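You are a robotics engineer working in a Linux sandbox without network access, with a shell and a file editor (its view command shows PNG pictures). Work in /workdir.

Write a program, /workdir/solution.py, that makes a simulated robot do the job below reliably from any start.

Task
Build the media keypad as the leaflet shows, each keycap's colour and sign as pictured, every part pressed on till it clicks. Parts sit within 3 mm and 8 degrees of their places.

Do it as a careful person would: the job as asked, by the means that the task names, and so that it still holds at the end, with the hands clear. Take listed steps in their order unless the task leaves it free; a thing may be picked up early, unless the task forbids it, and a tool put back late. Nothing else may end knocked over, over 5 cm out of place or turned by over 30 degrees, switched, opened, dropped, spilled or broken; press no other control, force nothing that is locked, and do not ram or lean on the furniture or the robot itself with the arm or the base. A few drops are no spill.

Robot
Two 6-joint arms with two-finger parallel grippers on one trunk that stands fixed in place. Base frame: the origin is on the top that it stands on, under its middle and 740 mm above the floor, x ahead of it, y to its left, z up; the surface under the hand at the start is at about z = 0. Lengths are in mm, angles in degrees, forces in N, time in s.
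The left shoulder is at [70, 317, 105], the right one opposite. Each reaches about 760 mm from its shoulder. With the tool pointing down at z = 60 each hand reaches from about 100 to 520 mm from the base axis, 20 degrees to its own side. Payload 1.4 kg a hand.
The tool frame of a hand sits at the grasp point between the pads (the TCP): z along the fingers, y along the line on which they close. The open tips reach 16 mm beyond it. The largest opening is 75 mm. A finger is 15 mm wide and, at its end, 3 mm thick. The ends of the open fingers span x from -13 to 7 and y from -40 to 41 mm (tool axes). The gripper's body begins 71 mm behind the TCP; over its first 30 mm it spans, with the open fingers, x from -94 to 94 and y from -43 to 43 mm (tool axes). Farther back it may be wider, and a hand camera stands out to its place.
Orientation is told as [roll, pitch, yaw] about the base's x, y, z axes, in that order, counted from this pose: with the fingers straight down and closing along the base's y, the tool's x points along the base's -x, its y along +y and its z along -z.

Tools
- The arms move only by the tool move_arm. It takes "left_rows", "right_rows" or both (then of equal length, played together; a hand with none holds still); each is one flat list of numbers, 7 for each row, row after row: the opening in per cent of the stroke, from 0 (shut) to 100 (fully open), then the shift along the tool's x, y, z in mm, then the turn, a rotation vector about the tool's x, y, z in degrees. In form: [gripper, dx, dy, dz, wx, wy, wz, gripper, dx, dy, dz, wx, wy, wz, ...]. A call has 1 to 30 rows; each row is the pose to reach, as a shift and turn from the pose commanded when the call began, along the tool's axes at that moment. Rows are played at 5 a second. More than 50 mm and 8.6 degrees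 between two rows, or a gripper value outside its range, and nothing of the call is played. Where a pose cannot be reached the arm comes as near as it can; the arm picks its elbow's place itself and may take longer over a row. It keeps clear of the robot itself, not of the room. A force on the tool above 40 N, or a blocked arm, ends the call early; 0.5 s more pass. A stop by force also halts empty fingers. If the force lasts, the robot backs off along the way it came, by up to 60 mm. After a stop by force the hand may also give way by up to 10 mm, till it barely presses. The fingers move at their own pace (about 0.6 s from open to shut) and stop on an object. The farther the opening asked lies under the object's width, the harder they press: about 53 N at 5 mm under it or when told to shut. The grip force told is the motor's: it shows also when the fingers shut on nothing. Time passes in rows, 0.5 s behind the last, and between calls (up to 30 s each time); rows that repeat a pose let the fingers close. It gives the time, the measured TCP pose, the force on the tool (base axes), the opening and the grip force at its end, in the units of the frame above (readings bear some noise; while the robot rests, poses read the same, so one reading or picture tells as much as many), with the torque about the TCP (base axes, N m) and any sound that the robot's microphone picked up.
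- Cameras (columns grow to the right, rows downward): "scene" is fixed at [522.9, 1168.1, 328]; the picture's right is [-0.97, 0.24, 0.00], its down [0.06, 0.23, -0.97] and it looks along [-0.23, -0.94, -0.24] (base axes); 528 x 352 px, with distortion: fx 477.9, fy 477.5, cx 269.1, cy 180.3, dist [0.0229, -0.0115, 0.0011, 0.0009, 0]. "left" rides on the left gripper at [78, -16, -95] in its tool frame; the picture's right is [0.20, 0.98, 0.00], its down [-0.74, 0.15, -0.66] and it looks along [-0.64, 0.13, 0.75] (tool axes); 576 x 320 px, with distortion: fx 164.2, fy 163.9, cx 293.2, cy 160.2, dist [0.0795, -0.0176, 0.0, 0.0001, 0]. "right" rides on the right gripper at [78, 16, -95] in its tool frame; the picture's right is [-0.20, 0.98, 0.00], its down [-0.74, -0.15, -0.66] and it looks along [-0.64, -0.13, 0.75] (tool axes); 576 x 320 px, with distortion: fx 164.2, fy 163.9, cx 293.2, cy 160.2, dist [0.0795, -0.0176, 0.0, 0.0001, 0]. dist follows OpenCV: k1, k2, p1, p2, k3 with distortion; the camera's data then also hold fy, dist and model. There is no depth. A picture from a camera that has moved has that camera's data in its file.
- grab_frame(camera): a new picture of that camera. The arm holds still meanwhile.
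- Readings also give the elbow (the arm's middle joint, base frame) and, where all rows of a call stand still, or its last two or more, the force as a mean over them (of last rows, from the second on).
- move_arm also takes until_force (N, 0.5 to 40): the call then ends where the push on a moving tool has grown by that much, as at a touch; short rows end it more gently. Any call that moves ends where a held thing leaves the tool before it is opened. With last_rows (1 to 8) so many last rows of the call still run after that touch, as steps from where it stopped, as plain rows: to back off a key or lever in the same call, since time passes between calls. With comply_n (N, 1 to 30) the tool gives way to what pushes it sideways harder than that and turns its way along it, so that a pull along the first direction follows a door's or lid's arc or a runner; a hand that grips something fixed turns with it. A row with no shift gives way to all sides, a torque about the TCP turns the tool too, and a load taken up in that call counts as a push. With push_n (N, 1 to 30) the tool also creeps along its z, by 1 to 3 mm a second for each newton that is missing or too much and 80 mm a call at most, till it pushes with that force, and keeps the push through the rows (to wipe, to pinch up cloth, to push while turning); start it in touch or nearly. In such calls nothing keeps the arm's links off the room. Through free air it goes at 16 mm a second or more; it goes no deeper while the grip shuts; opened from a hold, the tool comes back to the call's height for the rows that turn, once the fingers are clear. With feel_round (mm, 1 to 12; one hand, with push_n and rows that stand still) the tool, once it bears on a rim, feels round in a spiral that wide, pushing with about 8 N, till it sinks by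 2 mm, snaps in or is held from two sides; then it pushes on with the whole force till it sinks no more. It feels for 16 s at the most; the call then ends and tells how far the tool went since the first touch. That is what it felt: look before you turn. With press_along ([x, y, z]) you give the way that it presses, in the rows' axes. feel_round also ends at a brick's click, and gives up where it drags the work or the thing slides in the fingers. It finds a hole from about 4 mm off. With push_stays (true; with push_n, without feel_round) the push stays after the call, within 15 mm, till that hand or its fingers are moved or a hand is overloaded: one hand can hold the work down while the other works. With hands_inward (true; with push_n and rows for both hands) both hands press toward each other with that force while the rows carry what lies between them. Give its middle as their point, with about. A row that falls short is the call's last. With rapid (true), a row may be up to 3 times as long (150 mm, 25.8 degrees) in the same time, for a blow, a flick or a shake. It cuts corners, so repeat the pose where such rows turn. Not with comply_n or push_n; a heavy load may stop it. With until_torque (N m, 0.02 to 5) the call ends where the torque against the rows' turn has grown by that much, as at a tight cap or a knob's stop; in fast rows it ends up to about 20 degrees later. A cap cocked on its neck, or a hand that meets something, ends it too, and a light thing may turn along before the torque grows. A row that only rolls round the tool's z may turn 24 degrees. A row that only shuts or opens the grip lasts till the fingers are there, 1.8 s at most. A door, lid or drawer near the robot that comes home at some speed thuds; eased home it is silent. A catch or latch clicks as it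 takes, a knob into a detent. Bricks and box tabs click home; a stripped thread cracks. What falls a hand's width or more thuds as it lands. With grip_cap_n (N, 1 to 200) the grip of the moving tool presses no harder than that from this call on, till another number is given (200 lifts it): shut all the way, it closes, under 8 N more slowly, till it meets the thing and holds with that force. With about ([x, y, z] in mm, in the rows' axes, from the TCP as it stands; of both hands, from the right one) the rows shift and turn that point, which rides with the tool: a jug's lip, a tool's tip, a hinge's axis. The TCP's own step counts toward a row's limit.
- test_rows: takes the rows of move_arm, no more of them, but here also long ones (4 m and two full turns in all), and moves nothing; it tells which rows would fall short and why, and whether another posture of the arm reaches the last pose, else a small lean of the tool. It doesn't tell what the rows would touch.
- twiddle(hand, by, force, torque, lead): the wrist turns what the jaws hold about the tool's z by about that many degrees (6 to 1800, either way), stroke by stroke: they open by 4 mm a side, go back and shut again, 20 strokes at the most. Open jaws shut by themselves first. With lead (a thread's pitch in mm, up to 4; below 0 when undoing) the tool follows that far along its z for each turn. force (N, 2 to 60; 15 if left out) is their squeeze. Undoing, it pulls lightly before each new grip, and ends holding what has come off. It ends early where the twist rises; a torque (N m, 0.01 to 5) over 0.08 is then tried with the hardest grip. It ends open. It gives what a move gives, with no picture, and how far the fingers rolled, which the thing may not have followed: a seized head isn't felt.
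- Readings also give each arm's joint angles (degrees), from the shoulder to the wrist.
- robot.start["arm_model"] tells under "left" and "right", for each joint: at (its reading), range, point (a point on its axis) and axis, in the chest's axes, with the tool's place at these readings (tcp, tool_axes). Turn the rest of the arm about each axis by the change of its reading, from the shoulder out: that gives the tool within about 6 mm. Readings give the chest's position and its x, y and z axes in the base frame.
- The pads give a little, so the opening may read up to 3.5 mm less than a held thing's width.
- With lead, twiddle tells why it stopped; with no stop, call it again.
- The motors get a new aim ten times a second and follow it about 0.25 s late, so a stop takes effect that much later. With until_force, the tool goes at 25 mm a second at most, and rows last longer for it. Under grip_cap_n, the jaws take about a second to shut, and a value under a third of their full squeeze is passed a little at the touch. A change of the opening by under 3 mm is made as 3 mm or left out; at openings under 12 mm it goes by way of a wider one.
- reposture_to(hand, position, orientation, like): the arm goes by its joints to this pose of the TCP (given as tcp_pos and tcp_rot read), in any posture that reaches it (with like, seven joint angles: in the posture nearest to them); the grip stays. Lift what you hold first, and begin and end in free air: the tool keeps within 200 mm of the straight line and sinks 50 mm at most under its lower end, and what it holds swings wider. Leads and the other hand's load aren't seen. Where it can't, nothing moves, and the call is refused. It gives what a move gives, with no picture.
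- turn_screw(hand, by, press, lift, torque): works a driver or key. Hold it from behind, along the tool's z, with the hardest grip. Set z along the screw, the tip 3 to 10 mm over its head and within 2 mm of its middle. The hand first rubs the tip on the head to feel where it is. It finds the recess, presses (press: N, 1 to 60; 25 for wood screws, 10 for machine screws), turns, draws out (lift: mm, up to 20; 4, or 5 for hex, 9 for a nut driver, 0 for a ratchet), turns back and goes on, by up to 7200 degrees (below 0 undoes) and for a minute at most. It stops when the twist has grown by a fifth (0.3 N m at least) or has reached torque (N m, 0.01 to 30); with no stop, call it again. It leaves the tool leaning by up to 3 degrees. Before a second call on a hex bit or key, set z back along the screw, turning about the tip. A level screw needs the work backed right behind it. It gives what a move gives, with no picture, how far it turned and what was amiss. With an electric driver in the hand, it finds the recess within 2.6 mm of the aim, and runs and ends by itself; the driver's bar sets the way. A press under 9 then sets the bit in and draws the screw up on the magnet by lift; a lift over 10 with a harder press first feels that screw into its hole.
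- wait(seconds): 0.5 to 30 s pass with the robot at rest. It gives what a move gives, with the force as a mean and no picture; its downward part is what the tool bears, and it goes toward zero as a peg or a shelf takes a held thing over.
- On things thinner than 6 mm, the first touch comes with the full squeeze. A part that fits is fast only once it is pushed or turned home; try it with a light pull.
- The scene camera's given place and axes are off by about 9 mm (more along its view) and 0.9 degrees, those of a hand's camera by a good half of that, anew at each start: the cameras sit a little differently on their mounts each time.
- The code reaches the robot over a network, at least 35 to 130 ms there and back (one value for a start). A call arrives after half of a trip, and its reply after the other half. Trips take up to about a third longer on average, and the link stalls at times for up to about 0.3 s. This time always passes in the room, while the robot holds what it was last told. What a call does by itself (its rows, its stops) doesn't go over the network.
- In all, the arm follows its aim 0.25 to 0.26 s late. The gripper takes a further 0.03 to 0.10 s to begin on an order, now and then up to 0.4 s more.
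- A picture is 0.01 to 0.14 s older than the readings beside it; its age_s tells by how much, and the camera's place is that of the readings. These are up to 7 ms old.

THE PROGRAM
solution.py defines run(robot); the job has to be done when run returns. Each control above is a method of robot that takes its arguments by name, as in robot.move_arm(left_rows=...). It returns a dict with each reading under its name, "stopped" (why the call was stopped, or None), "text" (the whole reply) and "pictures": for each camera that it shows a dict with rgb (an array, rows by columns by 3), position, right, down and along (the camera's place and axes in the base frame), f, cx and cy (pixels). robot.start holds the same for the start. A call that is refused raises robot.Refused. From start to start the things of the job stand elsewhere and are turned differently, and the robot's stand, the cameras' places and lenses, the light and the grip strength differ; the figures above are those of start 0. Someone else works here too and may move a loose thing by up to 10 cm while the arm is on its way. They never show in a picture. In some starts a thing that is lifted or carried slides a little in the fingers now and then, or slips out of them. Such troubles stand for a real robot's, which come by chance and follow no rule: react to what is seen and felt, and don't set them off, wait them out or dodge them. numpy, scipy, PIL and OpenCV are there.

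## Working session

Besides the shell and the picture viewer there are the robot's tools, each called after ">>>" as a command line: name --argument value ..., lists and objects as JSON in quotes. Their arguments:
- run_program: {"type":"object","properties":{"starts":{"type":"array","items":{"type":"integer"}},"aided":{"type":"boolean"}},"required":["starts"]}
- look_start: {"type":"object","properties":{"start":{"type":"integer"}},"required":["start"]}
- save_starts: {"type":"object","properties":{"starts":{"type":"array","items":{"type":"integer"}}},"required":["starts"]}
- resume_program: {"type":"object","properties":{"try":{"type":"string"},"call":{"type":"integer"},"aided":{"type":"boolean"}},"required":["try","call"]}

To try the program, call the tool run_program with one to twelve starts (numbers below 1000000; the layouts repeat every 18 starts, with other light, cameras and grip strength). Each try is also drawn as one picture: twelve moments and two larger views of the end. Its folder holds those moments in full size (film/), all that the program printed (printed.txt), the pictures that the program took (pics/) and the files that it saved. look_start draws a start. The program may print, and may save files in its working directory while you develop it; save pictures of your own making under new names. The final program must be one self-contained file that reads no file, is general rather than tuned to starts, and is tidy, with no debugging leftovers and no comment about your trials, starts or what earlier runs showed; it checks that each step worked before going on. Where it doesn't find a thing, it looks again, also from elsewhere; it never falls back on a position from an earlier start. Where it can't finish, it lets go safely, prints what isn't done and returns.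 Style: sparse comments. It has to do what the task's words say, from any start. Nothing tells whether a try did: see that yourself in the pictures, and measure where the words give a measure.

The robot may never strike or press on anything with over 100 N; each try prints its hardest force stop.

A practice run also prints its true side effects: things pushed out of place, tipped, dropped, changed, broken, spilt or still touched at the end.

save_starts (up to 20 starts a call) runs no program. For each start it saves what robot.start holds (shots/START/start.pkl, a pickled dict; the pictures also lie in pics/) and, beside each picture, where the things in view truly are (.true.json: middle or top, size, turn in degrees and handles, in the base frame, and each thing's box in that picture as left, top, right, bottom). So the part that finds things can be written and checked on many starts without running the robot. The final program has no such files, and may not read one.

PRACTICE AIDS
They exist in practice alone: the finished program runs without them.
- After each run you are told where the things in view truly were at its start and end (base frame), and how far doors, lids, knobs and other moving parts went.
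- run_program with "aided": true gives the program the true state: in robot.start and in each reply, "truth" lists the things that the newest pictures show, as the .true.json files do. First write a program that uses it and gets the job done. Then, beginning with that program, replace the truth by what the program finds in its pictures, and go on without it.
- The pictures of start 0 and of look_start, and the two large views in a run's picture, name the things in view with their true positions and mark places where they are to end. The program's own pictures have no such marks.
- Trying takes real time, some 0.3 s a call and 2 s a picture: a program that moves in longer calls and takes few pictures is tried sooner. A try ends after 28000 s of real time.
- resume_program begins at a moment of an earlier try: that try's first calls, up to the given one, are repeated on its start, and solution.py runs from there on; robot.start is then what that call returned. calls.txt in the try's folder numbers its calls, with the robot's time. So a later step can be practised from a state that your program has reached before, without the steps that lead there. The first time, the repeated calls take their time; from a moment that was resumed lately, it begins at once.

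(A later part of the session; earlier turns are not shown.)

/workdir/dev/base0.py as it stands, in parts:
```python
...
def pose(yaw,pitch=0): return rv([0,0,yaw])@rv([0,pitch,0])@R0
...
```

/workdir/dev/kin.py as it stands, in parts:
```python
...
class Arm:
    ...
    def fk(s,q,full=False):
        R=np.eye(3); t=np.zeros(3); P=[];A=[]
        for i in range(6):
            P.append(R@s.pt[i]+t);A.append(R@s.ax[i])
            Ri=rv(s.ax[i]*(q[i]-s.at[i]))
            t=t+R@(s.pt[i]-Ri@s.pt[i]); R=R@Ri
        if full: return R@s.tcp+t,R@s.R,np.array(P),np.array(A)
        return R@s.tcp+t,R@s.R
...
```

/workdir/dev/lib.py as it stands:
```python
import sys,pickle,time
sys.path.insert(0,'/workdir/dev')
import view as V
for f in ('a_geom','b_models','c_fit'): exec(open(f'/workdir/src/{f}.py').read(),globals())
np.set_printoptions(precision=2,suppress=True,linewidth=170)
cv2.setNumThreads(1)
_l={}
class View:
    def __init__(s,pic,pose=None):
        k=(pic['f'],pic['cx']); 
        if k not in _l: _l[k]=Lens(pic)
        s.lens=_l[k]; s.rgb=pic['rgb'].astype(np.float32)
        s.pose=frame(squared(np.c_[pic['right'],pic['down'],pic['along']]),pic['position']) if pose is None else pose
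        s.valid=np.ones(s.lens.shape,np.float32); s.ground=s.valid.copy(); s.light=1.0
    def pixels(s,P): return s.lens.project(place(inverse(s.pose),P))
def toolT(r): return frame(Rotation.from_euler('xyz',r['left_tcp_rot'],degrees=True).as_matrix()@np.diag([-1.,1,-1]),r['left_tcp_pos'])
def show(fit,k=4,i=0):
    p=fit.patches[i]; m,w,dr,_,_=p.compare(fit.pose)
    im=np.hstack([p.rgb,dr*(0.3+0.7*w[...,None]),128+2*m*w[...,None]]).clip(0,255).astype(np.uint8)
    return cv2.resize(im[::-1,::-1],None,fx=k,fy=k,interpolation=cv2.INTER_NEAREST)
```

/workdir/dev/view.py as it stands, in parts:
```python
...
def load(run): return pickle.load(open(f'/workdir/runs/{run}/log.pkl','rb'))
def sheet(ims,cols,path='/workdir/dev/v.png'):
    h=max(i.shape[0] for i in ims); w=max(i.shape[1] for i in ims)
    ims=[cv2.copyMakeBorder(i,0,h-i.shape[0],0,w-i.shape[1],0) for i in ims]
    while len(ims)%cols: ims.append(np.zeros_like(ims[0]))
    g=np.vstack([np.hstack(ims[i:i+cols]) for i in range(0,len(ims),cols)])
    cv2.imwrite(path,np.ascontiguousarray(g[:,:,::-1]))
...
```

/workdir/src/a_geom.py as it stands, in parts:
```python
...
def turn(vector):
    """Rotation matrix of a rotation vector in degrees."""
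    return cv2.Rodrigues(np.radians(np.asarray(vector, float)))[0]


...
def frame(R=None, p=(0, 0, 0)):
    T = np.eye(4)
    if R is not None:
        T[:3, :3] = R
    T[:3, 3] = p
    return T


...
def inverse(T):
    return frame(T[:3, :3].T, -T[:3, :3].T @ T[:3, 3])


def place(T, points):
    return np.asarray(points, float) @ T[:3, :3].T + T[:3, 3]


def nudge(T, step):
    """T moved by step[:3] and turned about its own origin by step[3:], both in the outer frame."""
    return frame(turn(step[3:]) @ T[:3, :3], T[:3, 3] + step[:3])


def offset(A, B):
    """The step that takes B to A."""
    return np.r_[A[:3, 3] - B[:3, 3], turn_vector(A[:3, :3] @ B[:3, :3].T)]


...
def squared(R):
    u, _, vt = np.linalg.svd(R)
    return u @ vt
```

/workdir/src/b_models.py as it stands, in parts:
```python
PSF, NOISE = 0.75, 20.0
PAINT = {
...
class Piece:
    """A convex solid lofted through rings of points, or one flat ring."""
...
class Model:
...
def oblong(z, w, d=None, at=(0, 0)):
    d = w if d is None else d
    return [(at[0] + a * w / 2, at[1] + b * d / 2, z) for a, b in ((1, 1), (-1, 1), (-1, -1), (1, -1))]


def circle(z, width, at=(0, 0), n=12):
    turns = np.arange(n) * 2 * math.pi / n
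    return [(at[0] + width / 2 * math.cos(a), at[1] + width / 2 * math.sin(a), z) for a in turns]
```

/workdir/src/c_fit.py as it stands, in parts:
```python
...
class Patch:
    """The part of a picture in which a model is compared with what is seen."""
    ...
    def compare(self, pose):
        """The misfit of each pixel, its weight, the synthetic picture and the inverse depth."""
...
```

View /workdir/dev/v.png

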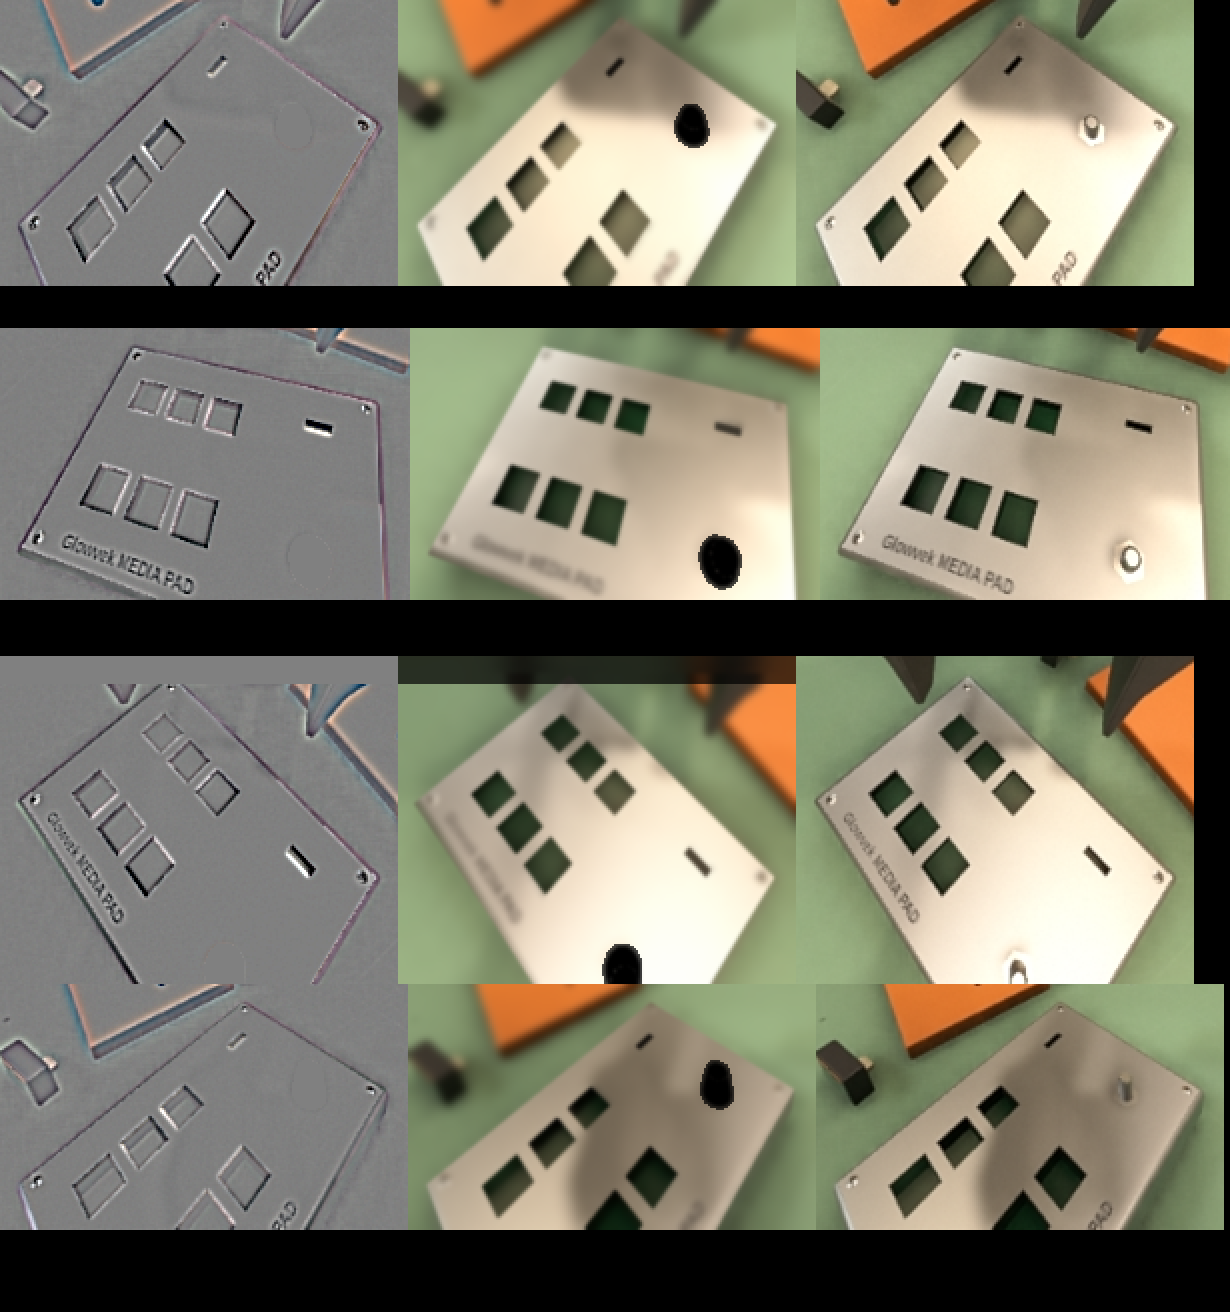

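```bash
cd /workdir; cat >> dev/lib.py <<'E'
def calibrate(build,g,groups,poses,free,rounds=5,soft=30,sig=1.0,slack=(20,20)):
    """groups: list of lists of views sharing one pose; build(g) or build(g,k)"""
    g=np.array(g,float); g0=g.copy(); poses=list(poses); n=len(free)
    B=(lambda g,k:build(g,k)) if build.__code__.co_argcount==2 else (lambda g,k:build(g))
    for it in range(rounds):
        S=np.eye(n)/sig**2; b=(g0-g)[free]/sig**2; tot=0; back=[]
        for k,vs in enumerate(groups):
            m=B(g,k); ms=[]
            for j in free:
                gg=g.copy(); gg[j]+=0.1; ms.append(B(gg,k))
            H=np.zeros((n+6,n+6)); r=np.zeros(n+6)
            for v in vs:
                p=Patch(v,m,poses[k],7); e,w,_,_,cl=p.compare(poses[k]); use=(w>0)&(cl<0.995)
                J=[]
                for mm in ms:
                    p.model=mm; J.append((e-p.compare(poses[k])[0])[use]/0.1)
                p.model=m
                for j in range(6):
                    h=0.1 if j<3 else 0.1*57/m.radius
                    J.append((e-p.compare(nudge(poses[k],np.eye(6)[j]*h))[0])[use]/h)
                J=np.stack(J,-1); er=(e[use]**2).sum(1)/soft**2; W=1/(1+er)/NOISE**2
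                JW=(J*W[:,None,None]).reshape(-1,n+6); H+=JW.T@J.reshape(-1,n+6); r+=JW.T@e[use].ravel(); tot+=np.log1p(er).sum()
            Hi=np.linalg.inv(H[n:,n:]+0.05*np.eye(6)); S+=H[:n,:n]-H[:n,n:]@Hi@H[n:,:n]; b+=r[:n]-H[:n,n:]@Hi@r[n:]; back.append((Hi,H[n:,:n],r[n:]))
        d=np.linalg.solve(S+0.5*np.eye(n),b)*1.3; g[free]+=d
        poses=[nudge(T,Hi@(1.3*r-Hc@d)) for T,(Hi,Hc,r) in zip(poses,back)]
        print(it,round(tot),g,flush=True)
    print('sd',np.sqrt(np.diag(np.linalg.inv(S))))
    return g,poses
E
cat > dev/t1.py <<'E'
from lib import *
def case_model(g):
    W,D,H,hx,px,y1,y2,hw,sx,sy,sw,sd,bv,bz=g
    P=[Piece([oblong(-H,W,D),oblong(-bz,W,D)],'side',top='wall'),Piece([oblong(-bz,W,D),oblong(0,W-2*bv,D-2*bv)],'wall',top='plate')]
    for y in (y1,y2):
        for i in (-1,0,1): P.append(Piece([oblong(.01,hw,at=(hx+i*px,y))],'hole'))
    P.append(Piece([oblong(.01,sw,sd,at=(sx,sy))],'black'))
    P.append(Piece([circle(0,13,(39,-19.5)),circle(14,9,(39,-19.5))],'mask'))
    return Model(P)
g=[128,88,14,-24,19.05,20,-18.5,14,38.6,26.2,11.5,3.5,1,1]
if __name__=='__main__':
  L=V.load('006_start0')['log']; L2=V.load('004_start2')['log']
  m=case_model(g); G=[];P=[]
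  for l,T in [(L[i],frame(turn((0,0,-33)),(353,346,14))) for i in (12,15,18,20,22,24,25,27,28,32,34)]+[(L2[i],frame(turn((0,0,-62)),(306,279,14))) for i in (9,10,11)]:
    v=View(l['pic']); v.valid[125:,140:430]=0
    f=Fit(m,[v],T,plan=((8,6),(4,6),(2,5),(1,8)),slack=(20,5))
    print(offset(f.pose,T),f.misfit); G.append([v]); P.append(f.pose)
  g,P=calibrate(case_model,g,G,P,[1,2,3,4,5,6,7,8,9,10,11,12,13],rounds=7)
  m=case_model(g)
  V.sheet([show(Fit(m,G[i],P[i],plan=((1,5),)),2) for i in (0,4,12)],1)
E
cd dev; time python3 t1.py
```

```text
[-2.39 -1.01 -7.87  2.9   2.1  -0.49] 12.60515372726697
[-2.2   2.46 -8.5   1.18  0.68 -0.39] 17.066521871475402
[-4.52 -0.39 -5.25 -1.08  2.6   0.05] 14.07834778810463
[-1.3  -1.53 -7.18 -2.03  1.6  -0.58] 11.624369385336923
[-3.   -5.98 -3.92 -1.71  1.32  0.04] 13.410216772908159
[-5.15 -5.   -8.52 -1.62  1.42 -0.28] 15.832854253242079
[ 1.1  -9.29 -1.26  0.07 -0.33 -0.01] 14.000171301548134
[ 0.13 -6.99 -6.92 -1.76  1.11 -0.39] 13.545580314456549
[-0.87 -6.52 -5.98 -1.6   1.3  -0.84] 11.871418120007608
[-3.59  1.   -8.05  2.22  0.75 -0.4 ] 17.162024806947347
[-0.08  0.44 -6.94 -1.88  2.23 -0.5 ] 9.611751662798238
[ 1.87 -9.46 -0.05  2.32 -2.46 -0.24] 15.331018152927369
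[ 7.37  2.02 -3.5   2.67  1.14  0.33] 15.54469387541462
[ 6.51 -5.69 -1.02  2.11  2.5   0.2 ] 15.048216982735058
0 26280 [128.    87.97  14.83 -23.95  19.18  19.72 -18.81  14.02  38.32  26.16  11.5    2.9    1.03   1.22]
1 23696 [128.    87.93  15.39 -23.91  19.2   19.55 -18.95  14.02  38.14  26.06  11.51   2.86   1.06   1.37]
2 23026 [128.    87.91  15.45 -23.86  19.2   19.44 -19.03  14.01  38.08  25.95  11.4    2.84   1.1    1.42]
3 22628 [128.    87.91  15.4  -23.84  19.2   19.35 -19.12  14.01  38.05  25.84  11.32   2.84   1.13   1.36]
4 22190 [128.    87.94  15.03 -23.81  19.2   19.25 -19.2   14.01  38.04  25.71  11.28   2.84   1.15   1.3 ]
5 21779 [128.    87.93  15.02 -23.75  19.2   19.17 -19.24  14.01  38.03  25.57  11.24   2.84   1.18   1.26]
6 21394 [128.    87.91  15.02 -23.73  19.19  19.12 -19.27  14.01  38.04  25.5   11.26   2.82   1.19   1.26]
sd [0.01 0.11 0.01 0.   0.01 0.01 0.   0.02 0.01 0.03 0.02 0.01 0.02]
real	0m33.252s
user	1m4.380s
sys	0m0.382s
```

View /workdir/dev/v.png

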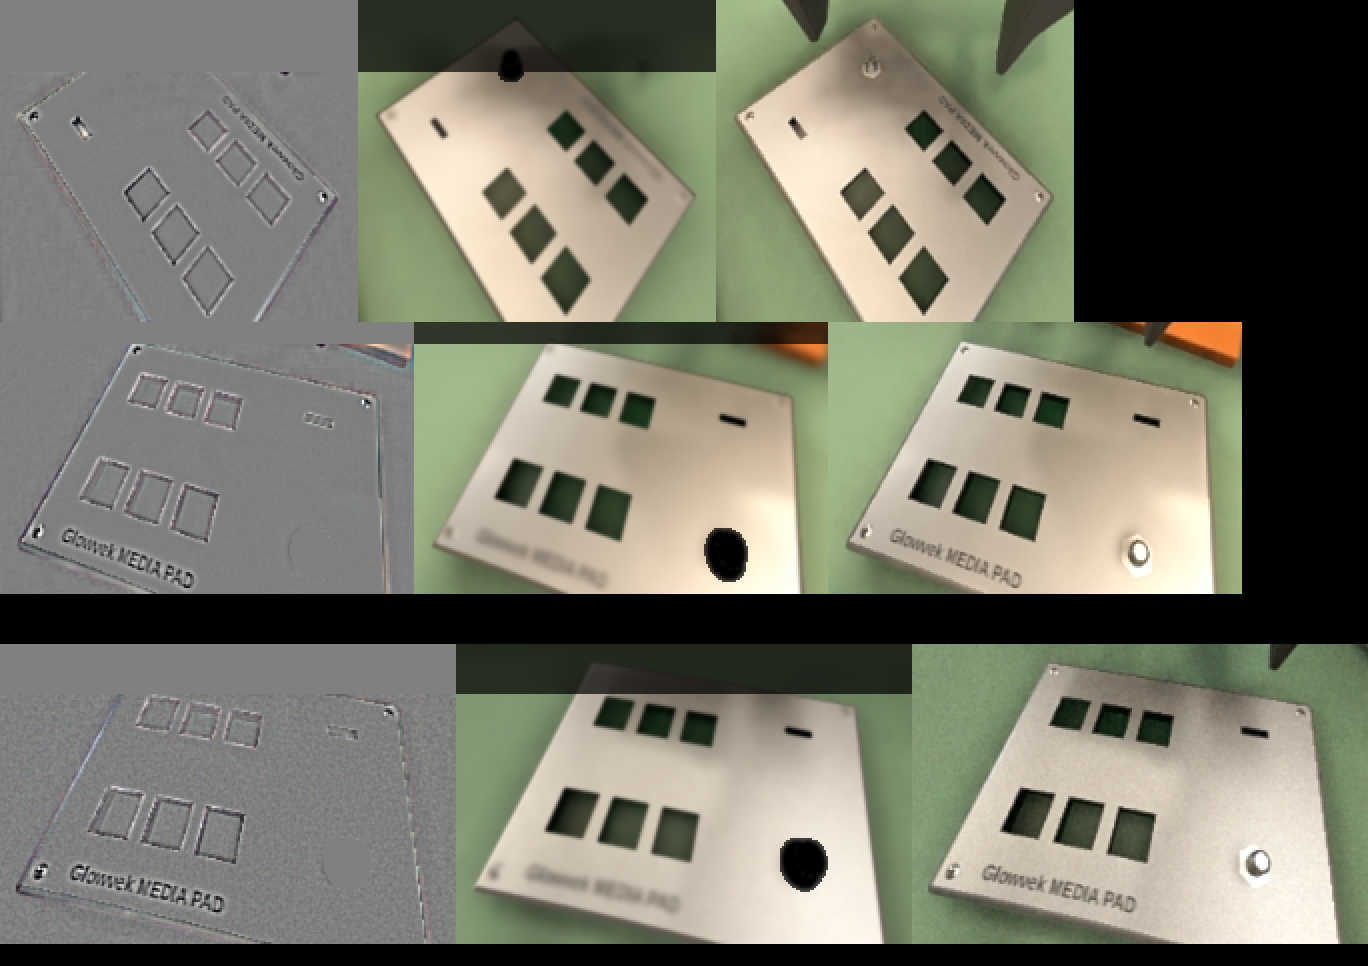

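```bash
cd /workdir; sed -i 's/^PSF, NOISE = 0.75/PSF, NOISE = 0.6/' src/b_models.py; sed -i 's/^import sys,pickle,time/import os; os.environ["OPENBLAS_NUM_THREADS"]="1"\nimport sys,pickle,time/' dev/lib.py; cat > dev/t1.py <<'E'
from lib import *
def case_model(g):
    W,D,H,hx,px,y1,y2,hw,sx,sy,sw,sd,bv,bz,kx,ky,nw,nh,kw,kh=g
    P=[Piece([oblong(-H,W,D),oblong(-bz,W,D)],'side',top='wall'),Piece([oblong(-bz,W,D),oblong(0,W-2*bv,D-2*bv)],'wall',top='plate')]
    for y in (y1,y2):
        for i in (-1,0,1): P.append(Piece([oblong(.01,hw,at=(hx+i*px,y))],'hole'))
    P.append(Piece([oblong(.01,sw,sd,at=(sx,sy))],'black'))
    P.append(Piece([circle(0,nw,(kx,ky),6),circle(nh,nw,(kx,ky),6)],'steel',top='chalk'))
    P.append(Piece([circle(nh,kw,(kx,ky),10),circle(kh,kw,(kx,ky),10)],'steel',top='chalk'))
    return Model(P)
g=[128,88,15,-23.7,19.2,19.2,-19.2,14,38.04,25.4,11.26,2.8,1.2,1.2,38,-19.2,11.5,2,6,13]
if __name__=='__main__':
  L=V.load('006_start0')['log']; L2=V.load('004_start2')['log']
  m=case_model(g); G=[];P=[]
  for l,T in [(L[i],frame(turn((0,0,-33)),(353,346,14))) for i in (12,15,18,20,22,24,25,27,28,32,34)]+[(L2[i],frame(turn((0,0,-62)),(306,279,14))) for i in (9,10,11)]:
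    v=View(l['pic']); v.valid[125:,140:430]=0
    f=Fit(m,[v],T,plan=((8,6),(4,6),(2,5),(1,8)),slack=(20,5))
    G.append([v]); P.append(f.pose)
  g,P=calibrate(case_model,g,G,P,list(range(1,20)),rounds=12)
  m=case_model(g)
E
cd dev; time python3 t1.py
```

```text
0 20378 [128.    88.    15.19 -23.66  19.21  19.14 -19.3   14.02  38.1   25.43  11.29   2.93   1.27   1.13  38.07 -19.31  11.06   1.1    6.09  12.99]
1 19584 [128.    88.01  15.09 -23.64  19.22  19.12 -19.33  14.02  38.13  25.42  11.31   2.96   1.3    1.05  38.15 -19.37  10.63   0.21   6.1   12.72]
2 19207 [128.    88.    14.98 -23.62  19.23  19.11 -19.36  14.02  38.17  25.42  11.33   2.96   1.29   1.    38.25 -19.47   9.99  -0.31   6.14  12.57]
3 18713 [128.    87.99  14.96 -23.61  19.23  19.11 -19.38  14.03  38.2   25.42  11.33   2.97   1.27   0.97  38.32 -19.59  11.3   -0.38   6.13  12.32]
4 18604 [128.    87.97  14.82 -23.6   19.24  19.11 -19.39  14.03  38.23  25.42  11.34   2.97   1.25   0.92  38.41 -19.73  11.47  -0.67   6.11  12.07]
5 18455 [128.    87.96  14.63 -23.59  19.24  19.11 -19.4   14.03  38.24  25.42  11.34   2.97   1.24   0.9   38.46 -19.87  11.5   -0.79   6.09  12.01]
6 18349 [128.    87.94  14.84 -23.59  19.24  19.11 -19.41  14.04  38.27  25.42  11.34   2.97   1.22   0.86  38.52 -19.95  11.5   -0.97   6.06  11.92]
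7 18277 [128.    87.92  14.78 -23.58  19.25  19.12 -19.41  14.04  38.28  25.42  11.35   2.97   1.21   0.84  38.53 -20.03  11.5   -1.06   5.99  11.93]
8 18211 [128.    87.89  14.76 -23.57  19.25  19.11 -19.41  14.04  38.28  25.42  11.35   2.97   1.2    0.83  38.51 -20.1   11.5   -0.99   5.94  12.02]
9 18162 [128.    87.89  14.49 -23.57  19.25  19.12 -19.41  14.04  38.29  25.42  11.35   2.98   1.19   0.8   38.52 -20.16  11.5   -0.84   5.96  12.13]
10 18116 [128.    87.88  14.7  -23.57  19.26  19.12 -19.41  14.04  38.3   25.42  11.35   2.97   1.18   0.79  38.5  -20.24  11.5   -0.8    5.93  12.28]
11 18076 [128.    87.87  14.59 -23.57  19.26  19.13 -19.41  14.05  38.31  25.43  11.35   2.98   1.17   0.76  38.48 -20.29  11.5   -0.77   5.88  12.38]
sd [0.01 0.25 0.01 0.   0.01 0.01 0.   0.02 0.01 0.03 0.01 0.01 0.02 0.01 0.01 1.   0.07 0.02 0.08]
real	1m2.192s
user	1m1.692s
sys	0m0.472s
```

```bash
cd /workdir; cat > dev/t2.py <<'E'
from lib import *
def case_model():
    P=[Piece([oblong(-15,128,88),oblong(-.8,128,88)],'side',top='wall'),Piece([oblong(-.8,128,88),oblong(0,125.6,85.6)],'wall',top='plate')]
    for y in (19.1,-19.4):
        for i in (-1,0,1): P.append(Piece([oblong(.01,14.05,at=(-23.6+i*19.25,y))],'hole'))
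    P.append(Piece([oblong(.01,11.35,3,at=(38.3,25.4))],'black'))
    P.append(Piece([circle(0,13,(38.4,-20)),circle(14,9,(38.4,-20))],'mask'))
    return Model(P)
if __name__=='__main__':
  D=V.load('006_start0');L=D['log']; m=case_model(); out=[]
  T=frame(turn((0,0,-33)),(353,346,15))
  for l in L[12:]:
    v=View(l['pic']); v.valid[125:,140:430]=0
    f=Fit(m,[v],T,plan=((8,6),(4,6),(2,5),(1,15)),slack=(20,5))
    out.append(dict(tag=l['tag'],q=l['read']['left_joint angles'],tool=toolT(l['read']),cam=v.pose,case=inverse(v.pose)@f.pose,mis=f.misfit,doubt=f.doubt))
  pickle.dump(out,open('arm006.pkl','wb'))
E
cd dev; time python3 t2.py; cat > t3.py <<'E'
from lib import *
from kin import Arm
from scipy.optimize import least_squares
O=pickle.load(open('arm006.pkl','rb')); arm=Arm(V.load('006_start0')['start'])
T=frame(turn((0,0,-33)),(353,346,15))
mount=inverse(O[0]['tool'])@O[0]['cam']; print(mount)
for o in O[:24]+O[24::4]:
    q=np.array(o['q'])[[0,1,3,4,5,6]]; p,R=arm.fk(q)
    true=T@inverse(o['case'])@inverse(mount)
    print(o['tag'],q,'fk',offset(frame(R,p),o['tool'])[:3],'true-read',offset(true,o['tool']),round(o['mis']))
E
python3 t3.py
```

```text
[[  0.2   -0.74  -0.64  77.53]
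 [  0.98   0.15   0.14 -16.61]
 [ -0.    -0.66   0.75 -95.6 ]
 [  0.     0.     0.     1.  ]]
case [  7.3  14.4 100.8  73.   91.9 -81.6] fk [0.51 0.41 0.02] true-read [-0.02 -0.23  9.62  0.46 -2.22  0.48] 9
case [ 16.8   7.4 105.2  69.6 101.6 -74.2] fk [ 0.08  0.11 -0.36] true-read [-3.7  -4.51  8.89  1.53 -2.78  0.33] 11
case [  5.4   7.5 101.7  66.2  94.1 -55. ] fk [ 0.19  0.45 -0.06] true-read [-3.38 -4.68  8.41  2.24 -2.28  0.42] 13
case [ 11.1  20.2  98.1  66.2 102.3 -48.2] fk [0.09 0.2  0.12] true-read [-0.83 -5.1   7.6   1.92 -2.63  0.35] 12
case [  2.4  37.2  68.5  87.5  94.3 -28.1] fk [ 0.15 -0.08  0.29] true-read [ 2.75 -4.1   6.83  1.78 -2.74 -0.25] 11
case [ -7.6   0.2 119.4  39.8  78.9 -34.6] fk [ 0.31  0.35 -0.04] true-read [-4.67 -1.4   7.35  2.22 -1.38  1.2 ] 9
case [-2.9 27.4 82.5 71.3 99.5 -3.2] fk [ 0.45  0.25 -0.26] true-read [ 1.17 -2.58  7.48  2.17 -2.4   0.36] 11
case [-4.7 30.8 74.5 80.3 94.7 -4.3] fk [0.27 0.19 0.01] true-read [ 2.45 -3.23  6.97  2.34 -2.35  0.11] 12
case [ -9.    3.2 108.1  52.2  96.6  19.5] fk [-0.06  0.05 -0.09] true-read [-1.45 -3.17  9.    2.15 -1.33  0.61] 11
case [-9.1 20.6 84.4 74.3 99.  20.9] fk [ 0.09  0.33 -0.25] true-read [ 1.42 -2.17  7.79  2.06 -1.67  0.08] 10
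case [-19.   20.8  91.8  69.3  91.8  41.3] fk [ 0.3   0.53 -0.1 ] true-read [ 1.38  2.04  5.81  2.16 -0.84  0.11] 11
case [-18.8   9.5  99.1  62.6  90.9  41.7] fk [ 0.16 -0.02  0.13] true-read [-0.69  2.3   7.39  2.13 -0.38  0.76] 11
case [ -7.6   8.8  99.   74.6 111.   83. ] fk [0.09 0.52 0.23] true-read [ 2.9   0.94  8.8   1.89 -0.9   0.56] 11
case [-31.5  17.2 102.8  64.3  76.9  58.1] fk [-0.19 -0.12 -0.4 ] true-read [-1.17  5.19  3.86  2.49 -0.38  0.  ] 9
case [-20.7   0.5 110.6  63.3  93.6  88.6] fk [ 0.48 -0.25  0.14] true-read [-1.    5.07  7.7   1.75 -0.16  0.93] 10
case [-20.2  -1.7 119.2  55.   96.8  89.5] fk [ 0.45  0.01 -0.07] true-read [-1.61  3.47  7.47  2.   -0.07  0.89] 9
case [-17.5   5.2 106.3  55.4  94.2  42.8] fk [0.13 0.01 0.14] true-read [-1.32  2.33  8.07  1.9  -0.84  1.02] 9
case [-15.7  15.  100.7  59.6  97.1  43.1] fk [ 0.18 -0.01  0.13] true-read [ 0.79  1.41  7.21  2.01 -1.03  0.65] 11
case [-7.6 18.  87.2 69.7 90.  -7. ] fk [ 0.39  0.03 -0.22] true-read [-1.73 -1.51  8.03  2.62 -2.03  0.73] 11
case [-2.9 26.5 75.9 79.6 98.4 -3.3] fk [ 0.37 -0.4   0.36] true-read [ 1.3  -2.89  7.68  2.32 -2.25  0.33] 12
case [  9.8  23.1  89.5  73.9  97.9 -49.1] fk [0.13 0.01 0.05] true-read [-0.11 -4.37  7.57  1.88 -2.67  0.32] 13
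case [  4.    8.4 101.5  63.1  87.2 -56.3] fk [0.1  0.12 0.  ] true-read [-3.67 -2.95  8.72  2.14 -2.08  0.63] 10
case [ -3.9   2.1 109.7  47.6  96.   -6. ] fk [-0.1   0.2  -0.11] true-read [-3.4  -4.4   8.65  2.07 -1.8   0.85] 8
case [ -3.7  -2.3 113.1  44.3  98.2  -5.1] fk [ 0.38 -0.15  0.19] true-read [-4.41 -2.95  8.92  1.89 -1.77  1.22] 8
step0 [-6.8 21.4 93.4 64.3 90.3 -6.5] fk [0.21 0.02 0.04] true-read [ 0.55 -2.48  6.96  2.48 -1.74  0.3 ] 14
step0 [-7.2 21.4 93.9 64.2 90.3 -6.9] fk [-0.21  0.21 -0.34] true-read [ 0.64 -2.56  6.83  2.49 -1.51  0.31] 14
step0 [-7.2 21.2 94.7 64.  90.3 -7. ] fk [0.44 0.3  0.21] true-read [ 0.85 -2.12  6.57  2.41 -1.53  0.3 ] 15
step0 [-7.2 21.3 94.1 64.  90.3 -7. ] fk [ 0.1   0.17 -0.27] true-read [ 0.56 -2.23  6.82  2.52 -1.64  0.33] 14
step0 [-7.2 21.7 93.  64.4 90.3 -7. ] fk [-0.35  0.52  0.06] true-read [ 0.39 -1.87  7.08  2.5  -1.82  0.34] 12
step0 [-7.1 22.6 91.9 64.6 90.3 -7. ] fk [-0.1   0.35 -0.43] true-read [ 0.49 -1.55  6.95  2.55 -1.97  0.41] 13
step0 [-7.1 23.3 90.7 65.  90.2 -7. ] fk [ 0.2  -0.07  0.09] true-read [ 0.39 -1.76  7.1   2.64 -2.03  0.45] 12
step0 [-7.2 23.3 91.2 64.9 90.2 -7. ] fk [ 0.75 -0.05 -0.19] true-read [ 0.69 -2.34  6.8   2.63 -1.96  0.31] 12
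step1 [-7.3 23.  92.2 64.8 90.2 -7.1] fk [-0.28 -0.06 -0.23] true-read [ 0.34 -2.57  6.59  2.64 -1.81  0.27] 13
step1 [-7.8 22.9 92.4 64.6 90.2 -7.5] fk [ 0.5   0.05 -0.05] true-read [ 0.57 -2.44  6.68  2.6  -1.75  0.22] 13
step1 [-8.3 22.9 92.4 64.7 90.2 -8. ] fk [-0.07  0.29  0.12] true-read [ 0.26 -1.96  6.9   2.65 -1.83  0.37] 13
step1 [-8.  22.9 92.4 64.7 90.2 -8. ] fk [ 0.11  0.21 -0.18] true-read [ 0.2  -0.43  6.7   2.61 -1.84  0.54] 13
step1 [-7.4 22.9 92.4 64.7 90.2 -7.3] fk [ 0.13  0.29 -0.28] true-read [ 0.3  -0.48  6.72  2.55 -1.89  0.5 ] 13
step1 [-6.6 22.8 92.5 64.6 90.2 -6.7] fk [-0.04 -0.18 -0.18] true-read [ 0.32 -0.76  6.67  2.55 -1.72  0.49] 13
step1 [-6.2 22.5 92.8 64.5 90.2 -6.2] fk [0.3  0.29 0.08] true-read [ 0.63 -0.83  6.58  2.49 -1.64  0.52] 13
step1 [-6.6 22.5 92.8 64.5 90.2 -6.3] fk [0.51 0.31 0.18] true-read [ 1.01 -2.48  6.85  2.48 -1.6   0.31] 15
step2 [-7.  22.5 92.8 64.3 90.2 -6.7] fk [0.24 0.27 0.13] true-read [ 0.4  -2.41  6.9   2.57 -1.74  0.23] 14
step2 [-7.1 22.5 93.5 63.5 90.2 -6.8] fk [0.45 0.49 0.04] true-read [ 0.69 -2.35  6.85  2.44 -1.69  0.32] 14
step2 [-7.1 22.5 93.6 63.2 90.2 -6.8] fk [ 0.59  0.38 -0.03] true-read [ 1.01 -2.4   6.84  2.48 -1.73  0.33] 13
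step2 [-7.  22.5 93.6 63.5 90.2 -6.8] fk [ 0.02  0.36 -0.01] true-read [ 0.9  -1.69  6.9   2.5  -1.76  0.32] 13
step2 [-7.1 22.5 93.3 64.3 90.2 -6.9] fk [ 0.03  0.08 -0.15] true-read [ 0.93 -2.48  6.44  2.54 -1.75  0.33] 13
step2 [-7.1 22.5 92.2 65.3 90.2 -6.9] fk [-0.2   0.05 -0.08] true-read [ 0.9  -2.45  6.92  2.52 -1.77  0.32] 13
step2 [-7.1 22.5 91.9 65.7 90.2 -6.9] fk [ 0.23  0.53 -0.4 ] true-read [ 0.73 -2.05  6.61  2.51 -1.8   0.29] 14
step2 [-7.1 22.4 91.9 65.6 90.2 -6.9] fk [ 0.52  0.19 -0.05] true-read [ 0.6  -2.31  6.62  2.5  -1.74  0.27] 13
real	0m17.053s
user	0m16.835s
sys	0m0.176s
```

```bash
cd /workdir/dev; cat > t3.py <<'E'
from lib import *
from kin import Arm
from scipy.optimize import least_squares
O=pickle.load(open('arm006.pkl','rb')); arm=Arm(V.load('006_start0')['start'])
mount=inverse(O[0]['tool'])@O[0]['cam']
Q=np.array([o['q'] for o in O])[:,[0,1,3,4,5,6]]
S=np.zeros_like(Q); s=np.zeros(6)
for i in range(1,len(Q)):
    s=np.clip(s+(Q[i]-Q[i-1])/0.18,-1,1); S[i]=s
idx=list(range(1,24))+list(range(24,len(O),6))
pre={}
for i in idx:
    p,R,P,A=arm.fk(Q[i],True)
    masses=[(1,(P[1]+P[2])/2,1.4),(2,(P[2]+P[3])/2,1.0),(3,P[3],0.5),(4,P[5],0.4),(5,place(frame(R,p),(-44,0,-95)),0.7)]
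    tau=np.array([sum(m*9.81e-3*np.cross(c-P[j],-Z)@A[j] for k,c,m in masses if k>=j) for j in range(6)])
    pre[i]=(frame(R,p),tau)
def res(x,use):
    x=x*use; off,comp,bl,mt,cs,sg=x[:6],x[6:12],x[12:18],x[18:24],x[24:28],x[28:34]
    T=frame(turn((0,0,-33+cs[3])),np.array([353,346,15])+cs[:3]); r=[]
    for i in idx:
        F,tau=pre[i]
        p,R=arm.fk(Q[i]+off+comp*tau-bl*S[i]+sg*np.tanh(tau/0.1))
        tool=nudge(O[i]['tool'],offset(frame(R,p),F))
        r.append(offset(tool@nudge(mount,mt)@O[i]['case'],T)*[1,1,1,3,3,5])
    return np.r_[np.ravel(r),off/3,comp/.5,bl,mt[:3]/8,mt[3:]/.6,cs*[2,2,1,3],sg]
for name,u in (('off',[1,0,0,1,1,0]),('off+bl',[1,0,1,1,1,0]),('off+bl+comp',[1,1,1,1,1,0]),('all',[1,1,1,1,1,1])):
    use=np.repeat(u,[6,6,6,6,4,6]); f=least_squares(res,np.zeros(34),args=(use,),max_nfev=8,diff_step=None)
    r=f.fun[:6*len(idx)].reshape(-1,6)/[1,1,1,3,3,5]; x=f.x*use
    print(name,'rms',r.std(0),'\n off',x[:6],'comp',x[6:12],'\n bl',x[12:18],'mount',x[18:24],'case',x[24:28],'sg',x[28:])
print(pre[5][1],pre[12][1])
E
python3 t3.py
```

```text
off rms [0.53 0.68 0.93 0.23 0.28 0.16] 
 off [ 0.54 -1.52  2.51 -2.79  1.71  0.56] comp [-0.  0.  0.  0. -0. -0.] 
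 bl [-0.  0. -0. -0.  0.  0.] mount [ -2.55  -3.59 -10.17  -0.55  -0.06   0.03] case [ 1.52  0.39  0.26 -0.34] sg [ 0.  0. -0.  0. -0. -0.]
off+bl rms [0.53 0.39 0.92 0.23 0.25 0.09] 
 off [ 0.53 -1.43  2.48 -2.86  1.69  0.6 ] comp [ 0.  0.  0.  0. -0. -0.] 
 bl [0.15 0.03 0.03 0.05 0.05 0.05] mount [ -2.34  -3.3  -10.77  -0.56  -0.06   0.03] case [ 1.65  0.4   0.47 -0.32] sg [ 0.  0. -0.  0. -0. -0.]
off+bl+comp rms [0.41 0.47 0.64 0.26 0.27 0.08] 
 off [ 0.58 -2.36  2.63 -2.27  1.71  0.59] comp [ 0.    0.09 -0.09  0.7   0.35 -0.  ] 
 bl [0.14 0.05 0.03 0.04 0.07 0.04] mount [-2.35 -3.34 -7.9  -0.55 -0.12  0.02] case [ 1.16  0.35  0.49 -0.37] sg [0. 0. 0. 0. 0. 0.]
all rms [0.37 0.43 0.65 0.26 0.26 0.08] 
 off [ 0.58 -2.21  2.32 -2.11  1.77  0.58] comp [ 0.    0.09 -0.11  0.38  0.   -0.  ] 
 bl [0.14 0.05 0.02 0.04 0.02 0.04] mount [-2.3  -3.39 -6.98 -0.54 -0.11  0.02] case [ 1.11  0.35  0.41 -0.39] sg [ 0.   -0.25  0.26  0.16  0.23 -0.02]
[0.   5.53 5.5  0.5  0.11 0.  ] [ 0.    6.43  5.12 -0.06 -0.22  0.  ]
```

```bash
cd /workdir
cd dev; cat > t4.py <<'E'
from lib import *
MOUNT=frame(squared(np.array([[.2,.98,0],[-.74,.15,-.66],[-.64,.13,.75]]).T),(78,-16,-95))
def fingers(g,w):
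    rings=np.reshape(g,(-1,6)); P=[]
    for s in (1,-1):
        R=[]
        for z,x0,x1,yi,yo,yb in rings[::-1]:
            r=[(x1,s*(w/2+yo),z),(x0,s*(w/2+yb),z),(x0,s*(w/2+yi),z),(x1,s*(w/2+yi),z)]
            R.append(r if s>0 else r[::-1])
        for a,b in zip(R,R[1:]): P.append(Piece([a,b],'finger'))
    P.append(Piece([oblong(-90,20,250,(10,0)),oblong(-48,20,250,(10,0))],'mask'))
    return Model(P)
g=[16,-4,5,0,2.2,1, 0,-18,6,0,5,1, -50,-58,9,1.5,22,2.5, -62,-70,9,1.5,22,2.5]
if __name__=='__main__':
  L=V.load('006_start0')['log']
  vs=[View(l['pic'],MOUNT) for l in L[7:12]]; W=[l['read']['left_width'] for l in L[7:12]]
  T=np.eye(4)
  f=Fit(fingers(g,W[0]),[vs[0]],T,plan=((8,8),(4,8),(2,6),(1,8)),slack=(5,.1)); print(offset(f.pose,T))
  ims=[]
  for v,w in zip(vs,W):
    im=cv2.resize(v.rgb.astype(np.uint8),None,fx=4,fy=4,interpolation=cv2.INTER_CUBIC)
    for p in fingers(g,w).pieces:
        u=(v.pixels(place(f.pose,p.points))+.5)*4-.5
        for a,b in p.edges: cv2.line(im,tuple(u[a].astype(int)),tuple(u[b].astype(int)),(255,0,0) if p.paints[0]!='mask' else (0,0,255))
    ims.append(im[::-1,::-1][230:830,560:1720])
  V.sheet([ims[0],ims[3]],1)
E
python3 t4.py
```

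```text
[ 1.5   2.06  6.16  0.28  0.5  -0.12]
```

View /workdir/dev/v.png

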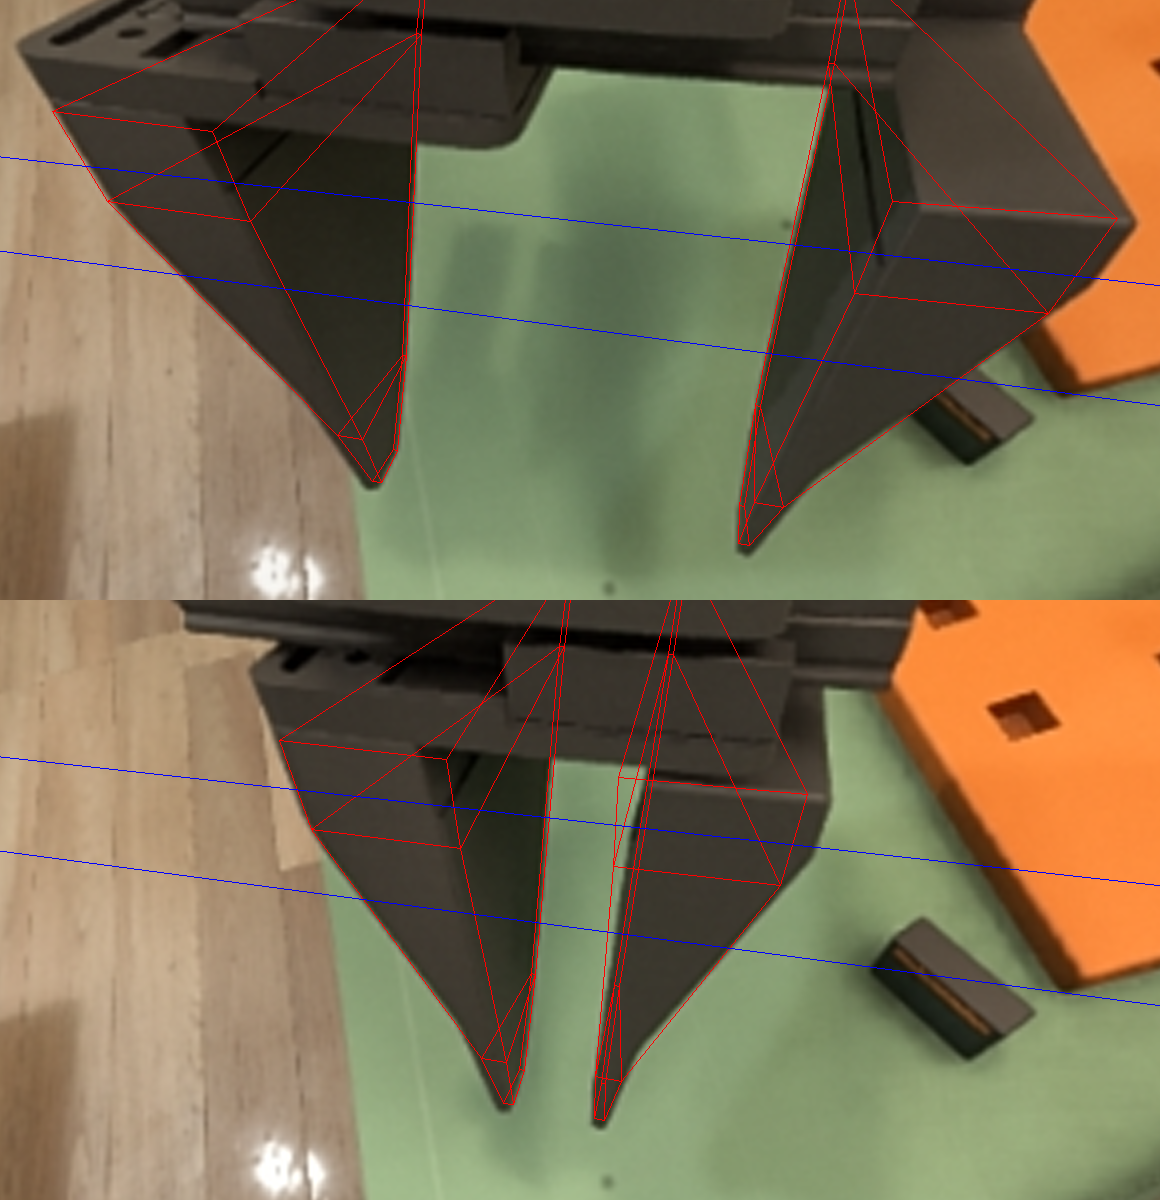

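```bash
cd /workdir/dev; python3 - <<'E'
s=open('lib.py').read()
a=s.index('def calibrate')
s=s[:a]+'''def calibrate(build,g,groups,poses,free,rounds=5,soft=30,sig=1.0,rot=0.05,every=3):
    """groups: list of lists of views sharing one pose; build(g) or build(g,view)"""
    g=np.array(g,float); g0=g.copy(); poses=list(poses); n=len(free); P0=list(poses)
    B=(lambda g,k:build(g,k)) if build.__code__.co_argcount==2 else (lambda g,k:build(g))
    for it in range(rounds):
        S=np.eye(n)/sig**2; b=(g0-g)[free]/sig**2; tot=0; back=[]
        for k,vs in enumerate(groups):
            H=np.zeros((n+6,n+6)); r=np.zeros(n+6)
            for v in vs:
                m=B(g,v); ms=[]
                for j in free:
                    gg=g.copy(); gg[j]+=0.1; ms.append(B(gg,v))
                p=Patch(v,m,poses[k],7); e,w,_,_,cl=p.compare(poses[k]); use=(w>0)&(cl<0.995)
                J=[]
                for mm in ms:
                    p.model=mm; J.append((e-p.compare(poses[k])[0])[use]/0.1)
                p.model=m
                for j in range(6):
                    h=0.1 if j<3 else 0.1*57/m.radius
                    J.append((e-p.compare(nudge(poses[k],np.eye(6)[j]*h))[0])[use]/h)
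                J=np.stack(J,-1); er=(e[use]**2).sum(1)/soft**2; W=1/(1+er)/NOISE**2
                JW=(J*W[:,None,None]).reshape(-1,n+6); H+=JW.T@J.reshape(-1,n+6); r+=JW.T@e[use].ravel(); tot+=np.log1p(er).sum()
            K=np.diag([.05]*3+[rot]*3); r[n:]+=K@offset(P0[k],poses[k])
            Hi=np.linalg.inv(H[n:,n:]+K); S+=H[:n,:n]-H[:n,n:]@Hi@H[n:,:n]; b+=r[:n]-H[:n,n:]@Hi@r[n:]; back.append((Hi,H[n:,:n],r[n:]))
        d=np.linalg.solve(S+0.5*np.eye(n),b)*1.3; g[free]+=d
        poses=[nudge(T,Hi@(1.3*r-Hc@d)) for T,(Hi,Hc,r) in zip(poses,back)]
        if it%every==0 or it==rounds-1: print(it,round(tot),g,flush=True)
    print('sd',np.sqrt(np.diag(np.linalg.inv(S))))
    return g,poses
def wire(v,m,T,k=4):
    im=cv2.resize(v.rgb.astype(np.uint8),None,fx=k,fy=k,interpolation=cv2.INTER_CUBIC)
    for p in m.pieces:
        u=(v.pixels(place(T,p.points))+.5)*k-.5
        for a,b in p.edges: cv2.line(im,tuple(u[a].astype(int)),tuple(u[b].astype(int)),(255,0,0) if p.paints[0]!='mask' else (0,0,255))
    return im[::-1,::-1]
'''
open('lib.py','w').write(s)
E
cat > t4.py <<'E'
from lib import *
MOUNT=frame(squared(np.array([[.2,.98,0],[-.74,.15,-.66],[-.64,.13,.75]]).T),(78,-16,-95))
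def fingers(g,v):
    w=v.w
    rings=np.reshape(g,(-1,7)); P=[]
    for s in (1,-1):
        R=[]
        for z,x0,x1,yi,yo,yb,ybi in rings[::-1]:
            r=[(x1,s*(w/2+yo),z),(x0,s*(w/2+ybi+yb),z),(x0,s*(w/2+ybi),z),(x1,s*(w/2+yi),z)]
            R.append(r if s>0 else r[::-1])
        for a,b in zip(R,R[1:]): P.append(Piece([a,b],'finger'))
    P.append(Piece([oblong(-90,20,250,(10,0)),oblong(-54,20,250,(10,0))],'mask'))
    return Model(P)
g=[16.5,-4,5.5,0,2.2,1,0, -2,-18,6,0.5,5,1,0, -50,-58,9,4,24,2.5,1.5, -62,-70,9,4,24,2.5,1.5]
if __name__=='__main__':
  L=V.load('006_start0')['log']; G=[];P=[]
  def mk(pic,r,side='left'):
    v=View(pic); tool=frame(Rotation.from_euler('xyz',r[side+'_tcp_rot'],degrees=True).as_matrix()@np.diag([-1.,1,-1]),r[side+'_tcp_pos'])
    v.pose=inverse(tool)@v.pose; v.w=r[side+'_width']; return v
  G.append([mk(l['pic'],l['read']) for l in L[7:11]])
  for i in list(range(1,18)):
    s=pickle.load(open(f'../shots/{i}/start.pkl','rb')); G.append([mk(s['pictures']['left'],s)])
    if i<5: G.append([mk(s['pictures']['right'],s,'right')])
  print('nominal',np.mean([vs[0].pose for vs in G if vs[0].pose[1,3]<0],0).round(4).tolist())
  for vs in G:
    f=Fit(fingers(g,vs[0]),[vs[0]],np.eye(4),plan=((8,8),(4,8),(2,6),(1,8)),slack=(5,.02)); P.append(f.pose)
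  g,P=calibrate(fingers,g,G,P,[1,2,3,4,7,8,9,10,11,13,14,15,16,17,18,20],rounds=7,sig=2,rot=10)
  O=np.array([offset(T,np.eye(4)) for T in P]); print(O.T); print(O.mean(0),O.std(0))
  V.sheet([wire(G[0][i],fingers(g,G[0][i]),P[0])[330:830,560:1720] for i in (0,3)],1)
E
time python3 t4.py
```

```text
nominal [[0.203, -0.7386, -0.6429, 77.8734], [0.9792, 0.1533, 0.1331, -16.2195], [0.0002, -0.6565, 0.7543, -95.3669], [0.0, 0.0, 0.0, 1.0]]
0 14379 [ 16.5   -3.82   5.74   0.06   2.03   1.     0.    -1.83 -18.74   6.45   0.42   4.91   1.     0.06 -50.34 -58.4    8.97   3.27  23.79   2.5    2.26 -62.   -70.     9.
   4.    24.     2.5    1.5 ]
3 10878 [ 16.5   -4.3    6.94  -0.03   2.55   1.     0.    -2.15 -20.39   7.4    0.13   4.47   1.     0.29 -49.95 -60.88   8.55   2.16  23.63   2.5    3.2  -62.   -70.     9.
   4.    24.     2.5    1.5 ]
6 9115 [ 16.5   -4.28   7.66  -0.05   3.24   1.     0.    -2.7  -20.72   7.47   0.08   4.96   1.     0.32 -49.97 -63.45   8.59   2.36  23.74   2.5    3.79 -62.   -70.     9.
   4.    24.     2.5    1.5 ]
sd [0.06 0.02 0.02 0.02 0.03 0.05 0.03 0.02 0.03 0.01 0.05 0.21 0.04 0.04 0.04 0.06]
[[  1.68   2.77  -2.25  -9.28   1.58  -9.17   2.56  -3.82   3.7   -4.17  -1.11   3.31   0.85  -5.71  -2.31  -1.45  -2.98  -6.19   2.5    5.3   -3.42   0.83]
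 [  1.89   1.58  -1.84  -3.09   1.91  -1.69   1.48   2.94   4.05  -0.22  -3.72   1.07   1.26   1.07  -3.59  -2.24  -5.4   -1.11  -4.58   2.96   1.82   1.65]
 [  5.67  -7.68  -3.87   0.49  -0.19   0.59 -12.03   1.93  -2.72   2.1   -4.58  -6.4   -4.93  -6.74  -5.17  -0.62   2.23  -4.62  -5.45  -8.66  -3.46  -2.2 ]
 [ -0.03   0.04   0.29   0.32   0.27  -0.02   0.6    0.45  -0.24  -0.    -0.05  -0.42   0.22  -0.27   0.18  -0.02  -0.08   0.25  -0.23   0.5   -0.1   -0.26]
 [  0.39   0.3    1.08   0.21   0.64   0.32   0.28   0.16   0.9    0.46   0.47  -0.07   0.49   1.12   0.45   0.54   0.58   0.48   0.18   0.46   0.38   0.86]
 [ -0.43  -0.14   0.29  -0.17   0.6    0.44   0.01   0.17   0.33  -0.04  -0.4    0.1   -0.43  -1.    -0.24  -0.31   0.79   0.35  -0.56   0.5   -0.31  -0.72]]
[-1.22 -0.17 -3.01  0.06  0.49 -0.05] [4.02 2.64 4.12 0.27 0.29 0.44]
real	1m20.133s
user	1m19.622s
sys	0m0.396s
```

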